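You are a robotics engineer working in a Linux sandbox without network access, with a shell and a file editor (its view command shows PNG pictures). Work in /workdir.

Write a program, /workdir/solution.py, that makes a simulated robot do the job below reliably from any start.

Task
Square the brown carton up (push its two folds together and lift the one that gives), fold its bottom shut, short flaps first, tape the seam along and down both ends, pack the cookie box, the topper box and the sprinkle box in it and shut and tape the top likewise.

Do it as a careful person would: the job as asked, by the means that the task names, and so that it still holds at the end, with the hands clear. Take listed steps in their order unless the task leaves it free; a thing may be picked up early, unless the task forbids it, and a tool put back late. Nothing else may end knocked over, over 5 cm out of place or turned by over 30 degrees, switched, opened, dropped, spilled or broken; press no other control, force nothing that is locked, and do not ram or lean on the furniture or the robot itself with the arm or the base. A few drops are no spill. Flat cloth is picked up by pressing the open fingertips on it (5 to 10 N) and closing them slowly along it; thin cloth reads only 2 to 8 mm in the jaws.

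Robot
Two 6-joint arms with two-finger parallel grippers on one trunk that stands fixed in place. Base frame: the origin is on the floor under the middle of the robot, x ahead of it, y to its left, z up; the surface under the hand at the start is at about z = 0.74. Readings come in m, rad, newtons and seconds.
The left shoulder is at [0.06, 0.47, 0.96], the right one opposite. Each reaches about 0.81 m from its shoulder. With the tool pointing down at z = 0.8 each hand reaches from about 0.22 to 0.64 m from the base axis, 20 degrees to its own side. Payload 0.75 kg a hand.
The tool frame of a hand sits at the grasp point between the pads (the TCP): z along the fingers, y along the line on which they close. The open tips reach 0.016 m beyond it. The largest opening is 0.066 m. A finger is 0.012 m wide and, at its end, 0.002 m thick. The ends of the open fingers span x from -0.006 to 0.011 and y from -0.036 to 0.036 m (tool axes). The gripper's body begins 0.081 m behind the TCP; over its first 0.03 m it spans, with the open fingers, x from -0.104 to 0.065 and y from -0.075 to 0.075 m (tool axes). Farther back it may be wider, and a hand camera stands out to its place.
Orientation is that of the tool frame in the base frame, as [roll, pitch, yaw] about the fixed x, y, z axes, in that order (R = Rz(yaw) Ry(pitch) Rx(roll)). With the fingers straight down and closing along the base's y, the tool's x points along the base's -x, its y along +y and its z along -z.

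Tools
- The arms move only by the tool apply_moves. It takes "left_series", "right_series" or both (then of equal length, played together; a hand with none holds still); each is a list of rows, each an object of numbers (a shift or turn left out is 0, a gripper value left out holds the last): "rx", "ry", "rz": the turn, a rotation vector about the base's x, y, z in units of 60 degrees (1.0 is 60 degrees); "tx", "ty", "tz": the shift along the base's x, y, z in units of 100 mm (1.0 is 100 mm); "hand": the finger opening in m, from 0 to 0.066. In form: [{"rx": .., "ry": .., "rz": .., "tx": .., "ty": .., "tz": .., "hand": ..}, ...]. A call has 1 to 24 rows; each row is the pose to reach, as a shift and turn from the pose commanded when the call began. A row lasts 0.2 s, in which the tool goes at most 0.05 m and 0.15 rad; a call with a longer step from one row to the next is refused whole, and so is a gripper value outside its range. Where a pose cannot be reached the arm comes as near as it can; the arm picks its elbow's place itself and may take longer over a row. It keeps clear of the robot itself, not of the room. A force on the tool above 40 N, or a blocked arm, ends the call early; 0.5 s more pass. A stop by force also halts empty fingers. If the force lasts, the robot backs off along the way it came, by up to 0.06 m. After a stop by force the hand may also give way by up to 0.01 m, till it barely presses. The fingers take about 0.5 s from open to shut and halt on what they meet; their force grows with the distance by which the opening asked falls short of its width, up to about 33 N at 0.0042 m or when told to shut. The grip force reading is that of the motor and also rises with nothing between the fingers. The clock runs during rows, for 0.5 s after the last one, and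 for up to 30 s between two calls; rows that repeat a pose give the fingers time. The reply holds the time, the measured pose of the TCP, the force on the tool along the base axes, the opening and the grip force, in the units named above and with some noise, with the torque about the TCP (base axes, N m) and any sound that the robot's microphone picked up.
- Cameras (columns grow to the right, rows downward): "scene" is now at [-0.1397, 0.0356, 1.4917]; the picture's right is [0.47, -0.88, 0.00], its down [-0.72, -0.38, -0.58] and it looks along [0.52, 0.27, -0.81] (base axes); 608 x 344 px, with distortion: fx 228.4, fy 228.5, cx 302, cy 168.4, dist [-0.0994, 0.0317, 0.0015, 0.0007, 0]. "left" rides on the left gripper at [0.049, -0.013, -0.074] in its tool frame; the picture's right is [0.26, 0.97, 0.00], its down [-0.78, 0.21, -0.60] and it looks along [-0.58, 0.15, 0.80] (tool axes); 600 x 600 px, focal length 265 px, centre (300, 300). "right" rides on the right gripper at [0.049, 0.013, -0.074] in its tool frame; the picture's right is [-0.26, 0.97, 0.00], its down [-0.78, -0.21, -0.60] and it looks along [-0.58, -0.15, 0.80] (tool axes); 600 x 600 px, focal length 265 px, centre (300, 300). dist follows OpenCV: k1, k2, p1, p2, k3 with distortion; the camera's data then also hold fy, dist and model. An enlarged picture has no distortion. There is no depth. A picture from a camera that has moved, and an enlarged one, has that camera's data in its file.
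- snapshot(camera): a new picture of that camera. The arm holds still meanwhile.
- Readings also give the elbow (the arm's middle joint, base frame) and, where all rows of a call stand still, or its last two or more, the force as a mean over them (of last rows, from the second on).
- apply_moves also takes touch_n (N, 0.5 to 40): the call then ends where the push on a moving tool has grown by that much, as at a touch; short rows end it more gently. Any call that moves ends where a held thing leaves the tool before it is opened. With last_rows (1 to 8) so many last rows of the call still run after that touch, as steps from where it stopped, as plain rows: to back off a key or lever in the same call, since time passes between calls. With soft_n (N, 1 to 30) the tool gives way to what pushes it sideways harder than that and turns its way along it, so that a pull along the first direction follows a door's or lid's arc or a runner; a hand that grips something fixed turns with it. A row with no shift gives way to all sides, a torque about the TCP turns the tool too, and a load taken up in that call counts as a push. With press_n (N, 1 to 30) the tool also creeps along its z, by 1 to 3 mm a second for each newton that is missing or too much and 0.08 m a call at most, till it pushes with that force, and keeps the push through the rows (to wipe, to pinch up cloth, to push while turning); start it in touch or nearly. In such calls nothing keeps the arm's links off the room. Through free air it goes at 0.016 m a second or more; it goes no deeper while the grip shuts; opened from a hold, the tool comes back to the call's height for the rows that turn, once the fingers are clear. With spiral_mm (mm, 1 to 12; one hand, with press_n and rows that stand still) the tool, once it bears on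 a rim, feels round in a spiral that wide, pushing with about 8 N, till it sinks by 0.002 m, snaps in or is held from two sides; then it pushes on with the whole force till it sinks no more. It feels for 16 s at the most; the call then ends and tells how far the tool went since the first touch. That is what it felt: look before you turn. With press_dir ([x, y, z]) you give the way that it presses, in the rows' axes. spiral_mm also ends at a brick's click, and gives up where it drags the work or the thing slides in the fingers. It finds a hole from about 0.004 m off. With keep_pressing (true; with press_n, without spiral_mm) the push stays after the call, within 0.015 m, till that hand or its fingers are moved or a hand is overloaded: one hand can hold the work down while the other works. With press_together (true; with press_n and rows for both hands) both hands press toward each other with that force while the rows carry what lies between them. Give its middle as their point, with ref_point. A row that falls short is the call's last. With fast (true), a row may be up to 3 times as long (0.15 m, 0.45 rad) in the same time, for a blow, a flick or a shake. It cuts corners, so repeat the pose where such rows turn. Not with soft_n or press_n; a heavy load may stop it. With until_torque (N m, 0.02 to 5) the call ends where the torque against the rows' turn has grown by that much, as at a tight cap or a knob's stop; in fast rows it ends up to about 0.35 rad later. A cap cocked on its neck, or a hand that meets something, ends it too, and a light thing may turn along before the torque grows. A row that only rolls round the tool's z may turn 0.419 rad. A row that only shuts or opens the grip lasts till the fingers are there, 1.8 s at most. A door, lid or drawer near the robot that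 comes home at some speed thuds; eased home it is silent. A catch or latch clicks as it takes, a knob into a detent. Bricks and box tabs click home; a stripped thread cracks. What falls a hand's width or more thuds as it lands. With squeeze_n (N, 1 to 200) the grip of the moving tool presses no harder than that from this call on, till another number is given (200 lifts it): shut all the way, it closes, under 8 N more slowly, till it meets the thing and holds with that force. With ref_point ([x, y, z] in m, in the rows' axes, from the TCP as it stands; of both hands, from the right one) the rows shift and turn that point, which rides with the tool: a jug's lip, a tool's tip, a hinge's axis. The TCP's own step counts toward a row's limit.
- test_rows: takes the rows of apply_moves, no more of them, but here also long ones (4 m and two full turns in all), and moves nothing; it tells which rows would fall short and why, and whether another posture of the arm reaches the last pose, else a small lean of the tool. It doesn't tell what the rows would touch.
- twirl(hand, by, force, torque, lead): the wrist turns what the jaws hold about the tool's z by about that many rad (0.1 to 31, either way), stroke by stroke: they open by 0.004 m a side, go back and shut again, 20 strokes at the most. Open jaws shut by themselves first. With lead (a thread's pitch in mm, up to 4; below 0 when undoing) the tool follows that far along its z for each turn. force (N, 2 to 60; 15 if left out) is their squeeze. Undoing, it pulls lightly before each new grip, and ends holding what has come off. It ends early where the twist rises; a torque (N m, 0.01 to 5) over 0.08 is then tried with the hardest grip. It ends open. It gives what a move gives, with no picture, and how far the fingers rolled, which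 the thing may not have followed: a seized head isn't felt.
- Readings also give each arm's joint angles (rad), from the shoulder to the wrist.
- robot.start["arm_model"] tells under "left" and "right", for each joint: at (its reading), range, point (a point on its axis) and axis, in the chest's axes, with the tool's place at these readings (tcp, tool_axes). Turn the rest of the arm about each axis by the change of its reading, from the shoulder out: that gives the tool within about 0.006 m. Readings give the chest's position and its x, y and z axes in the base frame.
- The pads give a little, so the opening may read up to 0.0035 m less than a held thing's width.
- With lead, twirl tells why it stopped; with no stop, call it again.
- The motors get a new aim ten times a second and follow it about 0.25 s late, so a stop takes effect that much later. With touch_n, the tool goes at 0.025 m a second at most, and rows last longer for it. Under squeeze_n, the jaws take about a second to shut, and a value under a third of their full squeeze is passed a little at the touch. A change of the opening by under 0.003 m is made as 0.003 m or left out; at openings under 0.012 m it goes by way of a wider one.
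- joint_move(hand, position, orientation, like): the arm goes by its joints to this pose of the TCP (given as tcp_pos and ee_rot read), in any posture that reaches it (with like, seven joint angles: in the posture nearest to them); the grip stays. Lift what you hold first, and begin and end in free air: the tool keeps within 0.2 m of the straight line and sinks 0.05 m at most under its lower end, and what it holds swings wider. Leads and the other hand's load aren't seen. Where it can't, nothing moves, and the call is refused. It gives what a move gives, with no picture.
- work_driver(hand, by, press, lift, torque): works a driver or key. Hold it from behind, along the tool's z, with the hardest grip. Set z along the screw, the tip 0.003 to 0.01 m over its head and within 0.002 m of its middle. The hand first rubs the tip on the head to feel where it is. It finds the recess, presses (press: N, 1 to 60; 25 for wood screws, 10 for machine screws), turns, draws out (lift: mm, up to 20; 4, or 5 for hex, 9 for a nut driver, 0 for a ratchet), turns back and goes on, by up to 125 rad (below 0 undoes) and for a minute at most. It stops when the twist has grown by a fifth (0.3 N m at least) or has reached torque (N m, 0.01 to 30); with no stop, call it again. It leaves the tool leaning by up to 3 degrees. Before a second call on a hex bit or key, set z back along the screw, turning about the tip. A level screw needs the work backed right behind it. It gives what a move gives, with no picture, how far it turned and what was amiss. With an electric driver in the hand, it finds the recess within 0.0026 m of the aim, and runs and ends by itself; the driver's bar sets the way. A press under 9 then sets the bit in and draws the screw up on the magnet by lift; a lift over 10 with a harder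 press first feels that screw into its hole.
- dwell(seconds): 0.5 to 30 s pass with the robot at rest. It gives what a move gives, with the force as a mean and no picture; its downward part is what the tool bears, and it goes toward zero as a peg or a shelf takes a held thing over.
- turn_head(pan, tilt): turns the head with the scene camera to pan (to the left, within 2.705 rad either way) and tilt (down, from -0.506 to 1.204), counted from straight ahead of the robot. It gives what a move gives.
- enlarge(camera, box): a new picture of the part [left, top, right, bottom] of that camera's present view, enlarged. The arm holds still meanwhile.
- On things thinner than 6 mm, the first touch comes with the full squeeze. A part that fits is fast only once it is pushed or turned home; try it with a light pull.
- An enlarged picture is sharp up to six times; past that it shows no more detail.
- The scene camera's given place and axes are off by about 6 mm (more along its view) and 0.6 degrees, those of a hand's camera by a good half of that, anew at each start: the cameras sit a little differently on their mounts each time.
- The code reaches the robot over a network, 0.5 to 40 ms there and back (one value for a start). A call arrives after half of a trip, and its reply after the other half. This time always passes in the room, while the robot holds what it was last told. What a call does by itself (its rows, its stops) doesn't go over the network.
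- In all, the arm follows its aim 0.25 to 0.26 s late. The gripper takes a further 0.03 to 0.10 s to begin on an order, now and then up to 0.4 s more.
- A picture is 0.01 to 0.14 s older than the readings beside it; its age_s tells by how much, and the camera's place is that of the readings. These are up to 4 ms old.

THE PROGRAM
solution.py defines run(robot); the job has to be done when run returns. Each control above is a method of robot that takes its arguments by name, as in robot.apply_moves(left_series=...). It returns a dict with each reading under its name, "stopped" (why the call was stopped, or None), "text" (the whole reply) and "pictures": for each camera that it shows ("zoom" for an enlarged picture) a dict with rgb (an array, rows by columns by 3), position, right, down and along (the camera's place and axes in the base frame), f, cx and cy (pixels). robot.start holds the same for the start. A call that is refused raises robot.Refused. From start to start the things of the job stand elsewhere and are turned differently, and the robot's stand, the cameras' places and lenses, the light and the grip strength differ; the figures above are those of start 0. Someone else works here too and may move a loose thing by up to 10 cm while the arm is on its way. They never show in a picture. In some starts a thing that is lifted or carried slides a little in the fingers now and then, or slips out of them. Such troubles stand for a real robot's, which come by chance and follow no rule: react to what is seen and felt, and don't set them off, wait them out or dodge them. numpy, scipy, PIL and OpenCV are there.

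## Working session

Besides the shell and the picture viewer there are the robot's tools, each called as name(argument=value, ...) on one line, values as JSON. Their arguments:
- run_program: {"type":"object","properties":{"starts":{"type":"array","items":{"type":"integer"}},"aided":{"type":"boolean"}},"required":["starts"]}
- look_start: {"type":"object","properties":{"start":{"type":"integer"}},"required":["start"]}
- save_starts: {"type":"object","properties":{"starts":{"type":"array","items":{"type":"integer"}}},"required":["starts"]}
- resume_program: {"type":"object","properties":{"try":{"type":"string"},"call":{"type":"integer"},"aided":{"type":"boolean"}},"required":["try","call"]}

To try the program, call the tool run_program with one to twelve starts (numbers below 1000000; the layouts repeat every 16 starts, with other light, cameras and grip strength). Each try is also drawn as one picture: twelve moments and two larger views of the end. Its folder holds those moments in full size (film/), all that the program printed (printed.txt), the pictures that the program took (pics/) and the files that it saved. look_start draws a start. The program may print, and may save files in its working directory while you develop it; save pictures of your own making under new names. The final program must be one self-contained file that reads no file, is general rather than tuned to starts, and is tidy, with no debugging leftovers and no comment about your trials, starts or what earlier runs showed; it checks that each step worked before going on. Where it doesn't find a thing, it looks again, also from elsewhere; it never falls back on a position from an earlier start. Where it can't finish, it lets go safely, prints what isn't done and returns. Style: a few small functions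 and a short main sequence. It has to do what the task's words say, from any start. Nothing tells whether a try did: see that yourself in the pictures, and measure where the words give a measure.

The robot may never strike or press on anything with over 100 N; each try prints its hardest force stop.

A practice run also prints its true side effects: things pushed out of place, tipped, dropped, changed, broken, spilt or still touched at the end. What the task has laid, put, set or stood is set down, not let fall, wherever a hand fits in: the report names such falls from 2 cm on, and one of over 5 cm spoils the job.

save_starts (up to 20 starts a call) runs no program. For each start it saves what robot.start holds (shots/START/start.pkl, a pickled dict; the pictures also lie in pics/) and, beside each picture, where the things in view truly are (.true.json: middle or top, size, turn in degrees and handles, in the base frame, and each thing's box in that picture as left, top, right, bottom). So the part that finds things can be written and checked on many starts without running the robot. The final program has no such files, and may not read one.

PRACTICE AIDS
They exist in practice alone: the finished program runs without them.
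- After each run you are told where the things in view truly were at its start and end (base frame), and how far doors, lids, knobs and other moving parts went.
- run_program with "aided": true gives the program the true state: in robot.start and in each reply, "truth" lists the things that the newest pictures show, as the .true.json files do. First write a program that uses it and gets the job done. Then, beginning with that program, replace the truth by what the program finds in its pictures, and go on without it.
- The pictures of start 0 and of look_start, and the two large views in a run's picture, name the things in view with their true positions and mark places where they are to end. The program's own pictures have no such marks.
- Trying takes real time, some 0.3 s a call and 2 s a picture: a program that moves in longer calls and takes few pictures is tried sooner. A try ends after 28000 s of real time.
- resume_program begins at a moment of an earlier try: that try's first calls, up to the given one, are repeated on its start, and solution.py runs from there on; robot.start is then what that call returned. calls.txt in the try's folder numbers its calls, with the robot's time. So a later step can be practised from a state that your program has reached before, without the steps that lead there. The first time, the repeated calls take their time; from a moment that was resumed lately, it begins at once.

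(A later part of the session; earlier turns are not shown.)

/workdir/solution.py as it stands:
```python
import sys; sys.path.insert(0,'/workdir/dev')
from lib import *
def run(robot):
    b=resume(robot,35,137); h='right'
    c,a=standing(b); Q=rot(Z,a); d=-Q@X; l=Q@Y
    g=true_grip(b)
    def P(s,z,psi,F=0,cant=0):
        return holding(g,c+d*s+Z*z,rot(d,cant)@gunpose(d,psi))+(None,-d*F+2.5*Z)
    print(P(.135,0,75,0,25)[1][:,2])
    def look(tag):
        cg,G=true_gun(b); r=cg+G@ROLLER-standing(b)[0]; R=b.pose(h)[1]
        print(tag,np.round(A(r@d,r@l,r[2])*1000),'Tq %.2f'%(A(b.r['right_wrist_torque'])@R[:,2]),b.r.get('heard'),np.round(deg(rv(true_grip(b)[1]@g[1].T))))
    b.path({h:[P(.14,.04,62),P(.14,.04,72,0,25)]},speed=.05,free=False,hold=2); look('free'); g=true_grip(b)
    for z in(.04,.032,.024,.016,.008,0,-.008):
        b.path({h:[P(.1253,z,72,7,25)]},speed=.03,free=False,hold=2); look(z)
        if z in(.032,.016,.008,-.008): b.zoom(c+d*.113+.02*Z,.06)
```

resume_program(try="runs/035_start11", call=137, aided=true)

```text
start 11: the program ran to its end; ended at 170 s after 13 calls; force stops 0; side effects: order carton back bottom is still touched; tape gun is still touched; tape gun does not stay where it was left; picture: runs/039_start11/film.png
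truly, at the start (base frame, m): cookie box middle [0.619, 0.215, 0.759], turned -132.0 degrees; brown carton inside top [0.381, 0.14, 0.818], turned -90.0 degrees; topper box middle [0.625, 0.426, 0.757], turned 88.0 degrees; sprinkle box middle [0.505, -0.179, 0.758], turned 169.0 degrees; brown carton back bottom flap middle [0.337, -0.01, 0.751], turned to 0.0 degrees (shut 90.0, open 0.0); brown carton back wall middle [0.423, -0.01, 0.751], turned to 178.0 degrees (shut 90.0, open 0.0); brown carton front bottom flap middle [0.337, 0.14, 0.742], turned to 0.0 degrees (shut 90.0, open 0.0); brown carton left bottom flap middle [0.341, 0.175, 0.748], turned to 0.0 degrees (shut 90.0, open 0.0); brown carton back top flap middle [0.509, -0.01, 0.751], turned to 0.0 degrees (shut 90.0, open 0.0); brown carton left wall middle [0.423, 0.175, 0.748], turned to 2.0 degrees (shut 90.0, open 0.0); brown carton front top flap middle [0.509, 0.14, 0.742], turned to 0.0 degrees (shut 90.0, open 0.0); brown carton left top flap middle [0.505, 0.175, 0.748], turned to 0.0 degrees (shut 90.0, open 0.0); red tape gun middle [0.452, -0.321, 0.769], turned 10.0 degrees
truly, at the end (base frame, m): brown carton middle [0.391, -0.079, 0.864], turned -13.0 degrees; cookie box middle [0.619, 0.215, 0.759], turned -132.0 degrees; brown carton inside top [0.409, -0.004, 0.906], turned -13.0 degrees; topper box middle [0.625, 0.426, 0.757], turned 88.0 degrees; sprinkle box middle [0.505, -0.179, 0.758], turned 169.0 degrees; brown carton back bottom flap middle [0.418, 0.034, 0.912], turned to 90.3 degrees (shut 90.0, open 0.0); red tape gun middle [0.186, 0.088, 0.942], turned -24.0 degrees; brown carton back wall middle [0.426, 0.071, 0.864], turned to 90.2 degrees (shut 90.0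, open 0.0); brown carton front bottom flap middle [0.4, -0.042, 0.912], turned to 90.1 degrees (shut 90.0, open 0.0); brown carton left bottom flap middle [0.337, 0.013, 0.908], turned to 90.0 degrees (shut 90.0, open 0.0); brown carton back top flap middle [0.426, 0.07, 0.778], turned to 1.2 degrees (shut 90.0, open 0.0); brown carton left wall middle [0.3, 0.022, 0.864], turned to 89.8 degrees (shut 90.0, open 0.0); brown carton left top flap middle [0.3, 0.022, 0.782], turned to 0.0 degrees (shut 90.0, open 0.0); brown carton front top flap middle [0.391, -0.078, 0.778], turned to 0.4 degrees (shut 90.0, open 0.0); carton leaflet middle [0.827, 0.065, 0.873], turned -90.0 degrees
truly, parts that move: brown carton back bottom flap turns from 90 (shut) to 0 (open) degrees: 0 at the start, 0 to 90.3 on the way, 90.3 at the end; brown carton back wall turns from 90 (shut) to 0 (open) degrees: 178 at the start, 90.2 to 178 on the way, 90.2 at the end; brown carton front bottom flap turns from 90 (shut) to 0 (open) degrees: 0 at the start, 0 to 90.3 on the way, 90.1 at the end; brown carton left bottom flap turns from 90 (shut) to 0 (open) degrees: 0 at the start, 0 to 90 on the way, 90 at the end; brown carton back top flap turns from 90 (shut) to 0 (open) degrees: 0 at the start, 0 to 1.2 on the way, 1.2 at the end; brown carton left wall turns from 90 (shut) to 0 (open) degrees: 2 at the start, 2 to 89.8 on the way, 89.8 at the end; brown carton front top flap turns from 90 (shut) to 0 (open) degrees: 0 at the start, 0 to 0.5 on the way, 0.4 at the end; brown carton left top flap turns from 90 (shut) to 0 (open) degrees: 0 at the start, 0 to 0 on the way, 0 at the end
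[ 0.26    0.8623 -0.4345]
free [147.  14.  47.] Tq 0.28 None [ 0. -2.  0.]
0.04 [124.   0.  40.] Tq 0.66 None [ 0. -1.  0.]
0.032 [124.  -3.  32.] Tq 0.69 None [-0.  0.  0.]
0.024 [124.  -3.  24.] Tq 0.66 None [ 0. -0.  0.]
0.016 [124.  -3.  15.] Tq 0.75 None [ 0. -0.  0.]
0.008 [124.  -4.   7.] Tq 0.72 None [ 0. -0.  0.]
0 [125.  -4.  -1.] Tq 0.74 None [ 0. -0.  0.]
-0.008 [123.  -5. -10.] Tq 0.75 None [ 0. -0.  0.]
```

```bash
cd /workdir; N=4 dev/m 2 1 zoom
```

```text
(no output)
```

View /workdir/v/a.png

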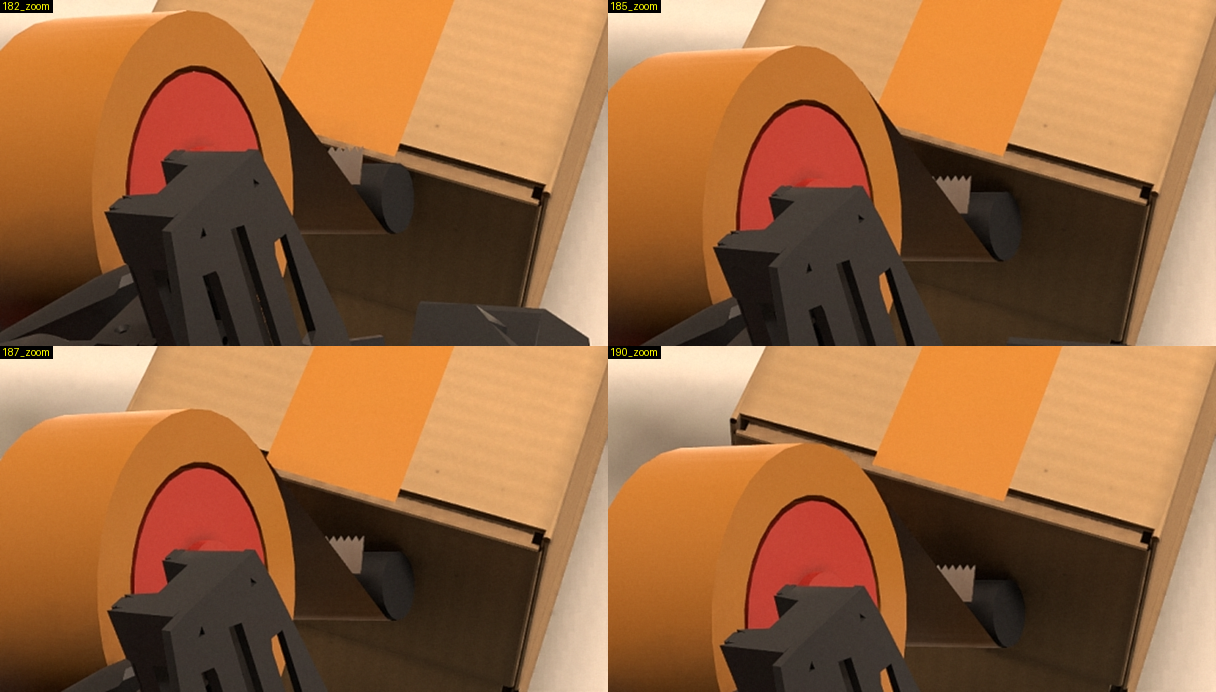

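```bash
cd /workdir; cat dev/lib.py
```

```text
import os,re,numpy as np, time, pickle, cv2
from scipy.spatial.transform import Rotation as Rot
np.set_printoptions(precision=4,suppress=True,linewidth=170)
A=lambda *v: np.array(v if len(v)>1 else v[0],float)
X,Y,Z=np.eye(3)
rad=np.radians; deg=np.degrees
def unit(v): v=np.array(v,float); return v/np.linalg.norm(v)
def rot(axis,d): return Rot.from_rotvec(unit(axis)*rad(d)).as_matrix()
def rv(R): return Rot.from_matrix(R).as_rotvec()
def frame(z,y=None,x=None):
    z=unit(z)
    if y is not None: y=A(y); y=unit(y-z*(y@z)); x=np.cross(y,z)
    else: x=A(x); x=unit(x-z*(x@z)); y=np.cross(z,x)
    return np.column_stack([x,y,z])
DOWN=frame(-Z,Y)
SH={'left':A(.06,.47,.96),'right':A(.06,-.47,.96)}
L1,L2,L3,OFF=.3059,.3,.1997,.1974
LIM=A([[-3.054,3.054],[-1.815,1.2217],[.035,3.107],[-3.054,3.054],[-1.8326,2.199],[-3.054,3.054]])
def Ry(a): return rot(Y,deg(a)) if a else np.eye(3)
def Rz(a): return rot(Z,deg(a)) if a else np.eye(3)
def fk(h,q):
    q=list(q); 
    if len(q)==7: del q[2]
    s=-1 if h=='left' else 1
    R=Rz(s*q[0]); e=SH[h]+R@Ry(q[1]+OFF)@Z*L1
    R=R@Ry(q[1]+q[2]); w=e+R@Z*L2
    R=R@Rz(s*q[3])@Ry(q[4])@Rz(s*q[5])
    return w+R@Z*L3,R,e,w
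def ik(h,p,R,flip=False):
    s=-1 if h=='left' else 1
    w=p-R[:,2]*L3-SH[h]; a=np.arctan2(w[1],w[0]); r=np.hypot(w[0],w[1]); d=np.hypot(r,w[2])
    if d>L1+L2-1e-4: return None
    b=np.arctan2(r,w[2]); u=b-np.arccos((L1*L1+d*d-L2*L2)/(2*L1*d)); f=b+np.arccos((L2*L2+d*d-L1*L1)/(2*L2*d))
    M=(Rz(a)@Ry(f)).T@R
    q4=np.arccos(np.clip(M[2,2],-1,1)); q3=np.arctan2(M[1,2],M[0,2]); q5=np.arctan2(M[2,1],-M[2,0])
    if flip: q4=-q4; q3-=np.pi*np.sign(q3); q5-=np.pi*np.sign(q5)
    return A(s*a,u-OFF,f-u+OFF,s*q3,q4,s*q5)
def margin(h,p,R):
    q=ik(h,p,R)
    if q is None: return -1
    return min((q-LIM[:,0]).min(),(LIM[:,1]-q).min())
def proj(c,P):
    d=np.asarray(P,float)-c['position']; z=d@c['along']; x=d@c['right']/z; y=d@c['down']/z
    if 'dist' in c:
        k1,k2,p1,p2,k3=c['dist']; r2=x*x+y*y; g=1+k1*r2+k2*r2*r2+k3*r2**3
        x,y=x*g+2*p1*x*y+p2*(r2+2*x*x),y*g+p1*(r2+2*y*y)+2*p2*x*y
    return np.stack([c['cx']+c['f']*x,c['cy']+c.get('fy',c['f'])*y],-1)
def sag(h,q):
    s=-1 if h=='left' else 1
    u=q[1]+OFF; f=q[1]+q[2]; a=s*q[3]; sf,cf=np.sin(f),np.cos(f)
    t=sf*np.cos(q[4])+cf*np.sin(q[4])*np.cos(a)
    g=A(0,.0162*np.sin(u)+.0118*sf+.002*t,.0072*sf+.0156*t,0,0,0)
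    return g,A(.0037,0,.0059,.0031,.0032,.009)+.63*np.abs(g)
KJ=A(90,300,250,40,70,20)
def jac(h,q):
    J=np.zeros((6,6)); p,R,_,_=fk(h,q)
    for i in range(6):
        d=np.zeros(6); d[i]=1e-5; p2,R2,_,_=fk(h,q+d); J[:3,i]=(p2-p)/1e-5; J[3:,i]=rv(R2@R.T)/1e-5
    return J
def turnby(v): return Rot.from_rotvec(v).as_matrix()
class Bot:
    def __init__(s,robot,state=None):
        s.robot=robot; s.r=s.last=robot.start; s.n=0; s.t0=time.time(); s.cmd={}; s.aim={}; s.lean={}; s.q={}; s.scene=None; s.log=[]; s.push={h:np.zeros(3) for h in SH}
        for h in SH:
            s.sync(h); s.aim[h]=(s.pose(h)[0]+A(0,0,.006 if h=='left' else .011),DOWN)
        if state: s.__dict__.update(pickle.load(open(state,'rb')))
        os.makedirs('st',exist_ok=True)
    def auto(s): pickle.dump({k:v for k,v in s.__dict__.items() if k not in('robot','r','last','t0','scene','log')},open(f'st/{s.n}.pkl','wb'))
    def save(s,name,**k):
        pickle.dump(dict(cmd=s.cmd,aim=s.aim,lean=s.lean,q=s.q,n=s.n,push=s.push,**k),open(f'/workdir/st/{name}.pkl','wb')); print('SAVED',name,'call',s.n)
    def pose(s,h): return A(s.r[h+'_tcp_pos']),Rot.from_euler('xyz',s.r[h+'_ee_rot']).as_matrix()
    def call(s,name,**k):
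        r=getattr(s.robot,name)(**k); s.n+=1
        if 'clock' in r: s.r=r
        s.last=r
        odd={k:v for k,v in r.items() if not k.startswith(('left_','right_','chest','head')) and k not in('truth','pictures','stopped','text','clock') and 'allow a turn' not in k and 'stop' not in k}
        if odd and name not in('enlarge','snapshot'): print('   !!',s.n,str(odd)[:300])
        return r
    def sync(s,h):
        s.cmd[h]=s.pose(h); s.q[h]=np.delete(s.r[h+'_joint angles'],2); s.lean[h]=np.zeros(6)
        s.aim[h]=s.pose(h); s.push[h]=np.zeros(3)
    def ahead(s,h,p,R,F):
        qs=[q for q in(ik(h,p,R),ik(h,p,R,True)) if q is not None]
        if not qs:
            if not s.warned: print('   ?? out of reach',h,p)
            s.warned=True; return p,R
        q=min(qs,key=lambda q:np.abs(q-s.q[h]).sum())
        if min((q-LIM[:,0]).min(),(LIM[:,1]-q).min())<.02 and not s.warned: print('   ?? limit',h,q); s.warned=True
        s.lean[h]=np.clip(s.lean[h]+(q-s.q[h])/.003,-1,1); s.q[h]=q; g,f=sag(h,q)
        if np.any(F): g=g-jac(h,q)[:3].T@F/KJ
        return fk(h,q-g+f*s.lean[h])[:2]
    def path(s,ways,speed=.15,turn=.55,hold=0,free=True,**kw):
        """ways: {hand:[(p,R,opening)...]} equal counts"""
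        hs=list(ways); cur={h:tuple(s.cmd[h])+(s.push[h],) for h in hs}; rows={h:[] for h in hs}; s.warned=False
        for i in range(len(ways[hs[0]])):
            tg={}
            for h in hs:
                w=tuple(ways[h][i])+(None,None,None); tg[h]=(cur[h][0] if w[0] is None else A(w[0]),cur[h][1] if w[1] is None else w[1],w[2],cur[h][2] if w[3] is None else A(w[3]))
            n=max(1,*[int(np.ceil(max(np.linalg.norm(tg[h][0]-cur[h][0])/min(.042,speed*.2),np.linalg.norm(rv(tg[h][1]@cur[h][1].T))/min(.125,turn*.2),np.linalg.norm(tg[h][3]-cur[h][2])/4)-1e-6)) for h in hs])
            for h in hs:
                v=rv(tg[h][1]@cur[h][1].T)
                for k in range(1,n+1): rows[h].append((cur[h][0]+(tg[h][0]-cur[h][0])*k/n,turnby(v*k/n)@cur[h][1],tg[h][2],cur[h][2]+(tg[h][3]-cur[h][2])*k/n))
                cur[h]=tg[h][:2]+tg[h][3:]
        for h in hs: rows[h]+=[rows[h][-1]]*hold
        N=len(rows[hs[0]])
        for a in range(0,N,23):
            args={}; end={}
            for h in hs:
                p0,R0=pp,RR=s.aim[h]; out=[]
                for p,R,g,F in rows[h][a:a+23]:
                    p,R=s.ahead(h,p,R,F); d=p-pp; v=rv(R@RR.T)
                    pp=pp+d*min(1,.0495/(np.linalg.norm(d)+1e-9)); RR=turnby(v*min(1,.148/(np.linalg.norm(v)+1e-9)))@RR
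                    d=dict(zip(['tx','ty','tz','rx','ry','rz'],map(float,[*(pp-p0)*10,*rv(RR@R0.T)/rad(60)])))
                    if g is not None: d['hand']=float(g)
                    out.append(d)
                args[h+'_series']=out; end[h]=pp,RR
            r=s.call('apply_moves',**args,**kw)
            if r['stopped']:
                print('STOP',r['stopped'][:150])
                for h in SH: s.sync(h)
                return r['stopped']
            short=[h for h in hs if any(k.startswith(h+' hand out of reach') for k in r)]
            if short:
                for h in hs: s.sync(h)
                return 'short'
            for h in hs: s.cmd[h]=rows[h][min(N,a+23)-1][:2]; s.aim[h]=end[h]; s.push[h]=rows[h][min(N,a+23)-1][3]
        for h in hs:
            if free is True or (free and h in free):
                p,R=s.pose(h); s.aim[h]=s.aim[h][0]+.6*(p-s.cmd[h][0]),turnby(.4*rv(R@s.cmd[h][1].T))@s.aim[h][1]
    def jump(s,h,p,R,flip=False):
        q=ik(h,p,R,flip); g,f=sag(h,q); s.lean[h]=np.sign(q-s.q[h]); s.q[h]=q; qa=q-g+f*s.lean[h]; pa,Ra=fk(h,qa)[:2]
        r=s.call('joint_move',hand=h,position=list(map(float,pa)),orientation=list(map(float,Rot.from_matrix(Ra).as_euler('xyz'))),like=list(map(float,np.insert(qa,2,0))))
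        if r['stopped']: print('STOP',r['stopped'][:150]); s.sync(h); return r['stopped']
        s.cmd[h]=A(p),R; s.aim[h]=pa,Ra; s.push[h]=np.zeros(3)
        d=np.delete(r[h+'_joint angles'],2)-q
        if np.abs(d).max()>.2: print('   ?? posture',h,q,d)
    def go(s,h,p=None,R=None,g=None,F=None,**kw): return s.path({h:[(p,R,g,F)]},**kw)
    def both(s,l,r,**kw): return s.path({'left':[l],'right':[r]},**kw)
    def two(s,W,**k): return s.path({'left':[w[0] for w in W],'right':[w[1] for w in W]},**k)
    def by(s,h,d,**kw): return s.go(h,s.cmd[h][0]+A(d),**kw)
    def grip(s,h,g,**kw): return s.go(h,g=g,**kw)
    def show(s,tag='',hs=('left','right')):
        s.auto()
        s.log.append((tag,dict(s.aim),dict(s.push),{k:v for k,v in s.r.items() if k not in('pictures','truth','text')})); pickle.dump(s.log,open('log.pkl','wb'))
        o=f'[{s.n} t={s.r["clock"]:.0f} rt={time.time()-s.t0:.0f}] {tag}'
        for h in hs:
            p,R=s.pose(h); o+=f' | {h[0]} p={p.round(3)} e={np.round((p-s.cmd[h][0])*1000).astype(int)} r={np.round(deg(rv(R@s.cmd[h][1].T))).astype(int)} F={A(s.r[h+"_ft_force"]).round().astype(int)} w={s.r[h+"_grip_width"]*1000:.1f}'
        for k in s.r:
            if 'sound' in k or 'hear' in k: o+=f' {k}={s.r[k]}'
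        print(o)
    def snap(s,cam='scene'): return s.call('snapshot',camera=cam)['pictures'][cam]
    def zoom(s,P,half,cam='scene',c=None):
        if c is None:
            if cam=='scene' and getattr(s,'scene',None) is not None: c=s.scene
            else: c=s.snap(cam)
        if cam=='scene': s.scene=c
        u,v=proj(c,P); h=half*c['f']/((A(P)-c['position'])@c['along']); H,W=c['rgb'].shape[:2]; w=h*W/H
        return s.call('enlarge',camera=cam,box=[int(max(0,u-w)),int(max(0,v-h)),int(min(W,u+w)),int(min(H,v+h))])['pictures']['zoom']
    def head(s,pan,tilt): s.call('turn_head',pan=pan,tilt=tilt); s.scene=None
    def truth(s): return {t['name'].replace('brown carton','c'):t for t in s.last.get('truth',[])}
    def angles(s,tag=''):
        T=s.truth(); c,R=carton(s); print('   ',tag,' '.join(sorted(k[2].upper()*(k[2:6]=='back')+k[2]*(k[2:6]!='back')+k.split()[2][0]+'=%.0f'%t['now'] for k,t in T.items() if 'now' in t and (abs(t['now'])>.7))),c.round(3),'yaw %.0f'%deg(np.arctan2(R[1,0],R[0,0])),'w',R[:,2].round(2))

TIP=A(0,0,.016)
def tip(p,R,t=TIP): return (A(p)-R@t,R)

def camtool(h):
    s=1 if h=='right' else -1
    return A(.049,s*.013,-.074)

ROLLER=A(.1415,-.0505,0)
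def gungrip(beta,x=-.05,z=0.):
    """tool pose in the gun's frame"""
    return A(x,-.017,z),rot(Y,-beta)@DOWN
def gunpose(d,psi):
    """gun axes for travel direction d and lean psi"""
    d=unit(d); xg=-Z*np.cos(rad(psi))-d*np.sin(rad(psi)); zg=np.cross(Z,d)
    return np.column_stack([xg,np.cross(zg,xg),zg])
def holding(grip,P,G,pt=ROLLER):
    return A(P)+G@(grip[0]-pt),G@grip[1]
def trace(h,poses,q0,verbose=True):
    """follow the nearest IK branch; returns worst margin, worst joint rate per tool step"""
    q=A(q0); worst=9; rate=0; p0,R0=poses[0]; out=[]
    for p1,R1 in poses:
        v=rv(R1@R0.T); n=max(1,int(max(np.linalg.norm(p1-p0)/.01,np.linalg.norm(v)/.03)))
        for k in range(1,n+1):
            p,R=p0+(p1-p0)*k/n,turnby(v*k/n)@R0
            qs=[ik(h,p,R),ik(h,p,R,True)]
            if qs[0] is None: worst=-1; continue
            for c in qs: c[[3,5]]+=2*np.pi*np.round((q[[3,5]]-c[[3,5]])/2/np.pi)
            c=min(qs,key=lambda c:np.abs(c-q).sum())
            if out: rate=max(rate,np.abs(c-q).max())
            q=c; worst=min(worst,(q-LIM[:,0]).min(),(LIM[:,1]-q).min())
        out.append(q); p0,R0=p1,R1
        if verbose: print('  ',p1.round(3),q.round(2),'wrist',fk(h,q)[3].round(2),'%.2f %.2f'%(worst,rate))
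    return worst,rate,q
import os,re
def startno(): return int(re.search(r'start(\d+)',os.getcwd()).group(1))
def carton(b):
    """true frame of a squared carton: centre, columns u (left->right wall), v (front->back), w (bottom->top)"""
    T=b.truth(); m=[];t=[]
    W={'front':A(0,-.0765,0),'back':A(0,.0765,0),'left':A(-.1115,0,0),'right':A(.1115,0,0)}
    for k,p in W.items():
        for e,s in(('bottom',-1),('top',1)):
            f=T.get(f'c {k} {e} flap')
            if f: m.append(p+Z*s*(.048 if k in('front','back') else .0445)); t.append(f['pivot'])
        f=T.get(f'c {k} wall')
        if f: m.append(p); t.append(f['centre'])
    m=A(m);t=A(t); best=None
    for sg in(1,-1):
        mm=m*A(sg,1,1); r,e=Rot.align_vectors(t-t.mean(0),mm-mm.mean(0))
        if best is None or e<best[0]: best=e,sg,t.mean(0)-r.apply(mm.mean(0)),r.as_matrix()
    return best[2],best[3]

def side(h,C,Q,gap,lean=35,line=45):
    s=1 if h=='left' else -1
    u=rot(Y,line-90)@Z
    z=-s*Y*np.cos(rad(lean))-u*np.sin(rad(lean))
    return tip(C+Q@(s*Y*gap),Q@frame(z,x=-u))

def pinch(C,Q,s,gam=33,at=(-.105,0,.022)):
    return C+Q@(A(at)+s*.1115*Y),Q@rot(Y,gam-90)@DOWN
def probe(b,h,poses):
    p0,R0=b.aim[h]
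    rows=[dict(zip(['tx','ty','tz','rx','ry','rz'],map(float,[*(p-p0)*10,*rv(R@R0.T)/rad(60)]))) for p,R in poses]
    r=b.robot.test_rows(**{h+'_series':rows}); b.n+=1
    return r

def standing(b,near=0):
    """centre and yaw (deg, within 90 of near) of the standing carton"""
    c,R=carton(b); a=deg(np.arctan2(R[1,0],R[0,0])); return c,(a-near+90)%180-90+near
HS=(('left',1),('right',-1))
def resume(robot,run,n):
    import glob
    b=Bot(robot,glob.glob(f'/workdir/runs/{run:03d}_*')[0]+f'/st/{n}.pkl'); return b
def yaw_to(b,e,a1):
    c,a0=standing(b,-90)
    def pin(c,a,up=0,g=None):
        Q=rot(Z,a); return (c+Q@A(0,-.0765,.106+up),Q@DOWN,g)
    b.both((b.cmd['left'][0]+A(0,0,.06),),(b.cmd['right'][0]+A(0,0,.06),))
    b.go('left',A(.33,.28,1.05),DOWN)
    b.path({'right':[pin(c,a0,.06,.04),pin(c,a0)]})
    b.path({'right':[pin(c,a0,g=0)]},free=False,hold=1)
    b.path({'right':[pin(c+(e-c)*k,a0+(a1-a0)*k,.001) for k in np.linspace(0,1,5)[1:]]},free=False)
    b.path({'right':[pin(e,a1,0,.04)]},free=False,hold=1); b.by('right',(0,0,.05))
def true_gun(b):
    t=b.truth()['red tape gun']; p,R=b.pose('right'); c=A(t['centre']); v=c-A(t['handles'][0])
    G=Rot.align_vectors([unit(v),-R[:,1]],[unit([.0934,.017,0]),Y],weights=[1,1])[0].as_matrix()
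    return c,G
def true_grip(b):
    c,G=true_gun(b); p,R=b.pose('right'); return G.T@(p-c),G.T@R

RZ=rot(Z,180)
GRIP=(A(-.04,-.017,-.009),DOWN@RZ)
def rearing(P0,yaw,steps=((0,7,0),(12,15,.15),(24,35,.5),(32,65,1))):
    """tool poses that stand the gun up on its nose, which stays on the table"""
    out=[]; foot=A(P0)+rot(Z,yaw)@(ROLLER-.029*Z)
    for pitch,roll,k in steps:
        G=rot(Z,yaw+k*(-15-yaw))@rot(Y,pitch)@rot(X,roll); low=.012*np.hypot(G[2,0],G[2,1])
        out.append(holding(GRIP,foot+Z*(low-.002),G,ROLLER-.029*Z))
    return out
```

```bash
cd /workdir; ls runs; for r in 013 022 026; do echo "=== $r"; cat runs/${r}_start11/solution.py; done
```

```text
002_start1
003_start8
004_start11
005_start11
006_start11
007_start11
007_start27
007_start8
008_start8
009_start11
010_start11
011_start11
012_start11
013_start11
014_start8
015_start24
015_start40
015_start56
015_start8
016_start8
017_start8
018_start11
019_start8
020_start11
021_start11
022_start11
023_start11
024_start11
025_start11
026_start11
027_start11
028_start11
029_start11
030_start11
031_start11
032_start11
033_start11
034_start11
035_start11
036_start11
037_start11
038_start24
038_start40
038_start56
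038_start8
039_start11
=== 013
import sys; sys.path.insert(0,'/workdir/dev')
from lib import *
def run(robot):
    b=Bot(robot,'/workdir/st/open95.pkl'); zl,zr=b.zl,b.zr
    C=A(.423,.16,.82); x=.423; yl=.25; yr=-.12
    def look(tag): b.show(tag); b.zoom(C,.17); b.angles()
    RL=rot(X,-45)@DOWN; RR=rot(X,40)@DOWN
    P=lambda y,z,R:tip((x,y,z),R)
    def at(a,F): t=rad(a); return P(yr+.002+.15*(1-np.cos(t)),zr-.005+.15*np.sin(t),RR)+(None,(0,0,-F))
    b.path({'right':[at(95,10)]},speed=.06,free=False); look('press')
    b.by('left',(0,.05,.03),free=False); b.by('left',(-.1,.08,.15)); look('left away')
    b.path({'right':[at(105,8),at(115,6),at(125,4)]},speed=.06,free=False); look('125')
    for a in (135,150,165):
        b.path({'right':[at(a-5,3),at(a,3)]},speed=.06,free=False); look(a)
        b.path({'right':[at(k,0) for k in range(a-10,79,-10)]},speed=.1,free=False); b.by('right',(0,-.04,.03)); look('released')
        T=b.truth(); w=T['c left wall']['now']; e=A(T['c back wall']['pivot']); print(w,e)
        yr=T['c inside']['top'][1]-.26
        w=int(w); b.go('right',P(e[1]+.01,e[2]+.03,RR)[0])
        b.path({'right':[tip((x,e[1]+.002,e[2]+.002),RR)+(None,(0,0,-8))]+[at(k,8 if k<110 else 4) for k in range(w+5,a,10)]},speed=.06,free=False)
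=== 022
import sys; sys.path.insert(0,'/workdir/dev')
from lib import *
HS=(('left',1),('right',-1))
def run(robot):
    b=Bot(robot,'/workdir/runs/020_start11/st/32.pkl')
    C=A(.40,.06,.87)
    def look(tag): b.show(tag); b.zoom(C,.2); b.angles()
    def two(W,**k): return b.path({'left':[w[0] for w in W],'right':[w[1] for w in W]},**k)
    c,_=carton(b); I=np.eye(3)
    hold=lambda c,a=0,g=None:[pinch(c,rot(Y,a),s)+(g,) for h,s in HS]
    b.both(*[(p+A(0,-.05*(s<0),0),rot(Y,25)@R,.066) for (p,R,g),(h,s) in zip(hold(c+A(-.08,0,.12)),HS)])
    two([hold(c+A(-.06,0,.05)),hold(c+A(-.045,0,.02))]); two([hold(c)],speed=.08); look('at')
    two([hold(c,g=0)],hold=2,free=False); look('held')
    two([hold(c+A(-.01,-.02,.06),8)],free=False); look('lifted')
    e=A(.35,.01,.864)
    two([hold(A(.38,.03,.915),45),hold(e+A(0,0,.03),80),hold(e+A(0,0,.012),90)],free=False); look('turned')
    two([hold(e,90)],free=False,speed=.05); look('down')
    two([hold(e,90,.04)],free=False,hold=1); look('open')
    two([[(p+A(-.01,0,.045),rot(Y,-20)@R) for p,R,g in hold(e,90)]],free=False); look('free')
=== 026
import sys; sys.path.insert(0,'/workdir/dev')
from lib import *
def run(robot):
    b=resume(robot,23,59); b.n=60; two=b.two
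    C=A(.36,.0,.9)
    def look(tag,z=False):
        b.show(tag)
        if z: b.zoom(C,.17)
        b.angles()
    c,a=standing(b,90); Q=rot(Z,a-90)
    def arc(a,rho=.052,off=.004,up=0,g=None,t=22):
        s_,c_=np.sin(rad(a)),np.cos(rad(a))
        return [tip(c+Q@A(0,s*(.1115-rho*s_+off*c_),.0445+rho*c_+off*s_+up),Q@rot(X,-s*t)@DOWN)+(g,) for h,s in HS]
    two([arc(a) for a in(70,90,105,120,130)],free=False,speed=.08); b.angles('130'); b.call('dwell',seconds=8); b.angles('held')
    two([arc(90,up=.01),arc(60,up=.02)],free=False); b.angles('free'); b.call('dwell',seconds=3); b.angles('free 3s')
    two([arc(90,.045,t=15),arc(110,.04,t=10),arc(130,.035,t=5),arc(150,.032,t=0)],free=False,speed=.05); look('150',1)
    two([arc(170,.03,t=-3)],free=False,speed=.05); look('170',1)
    two([arc(120,.035,t=5),arc(90,up=.01),arc(60,up=.02)],free=False); look('free',1)
```

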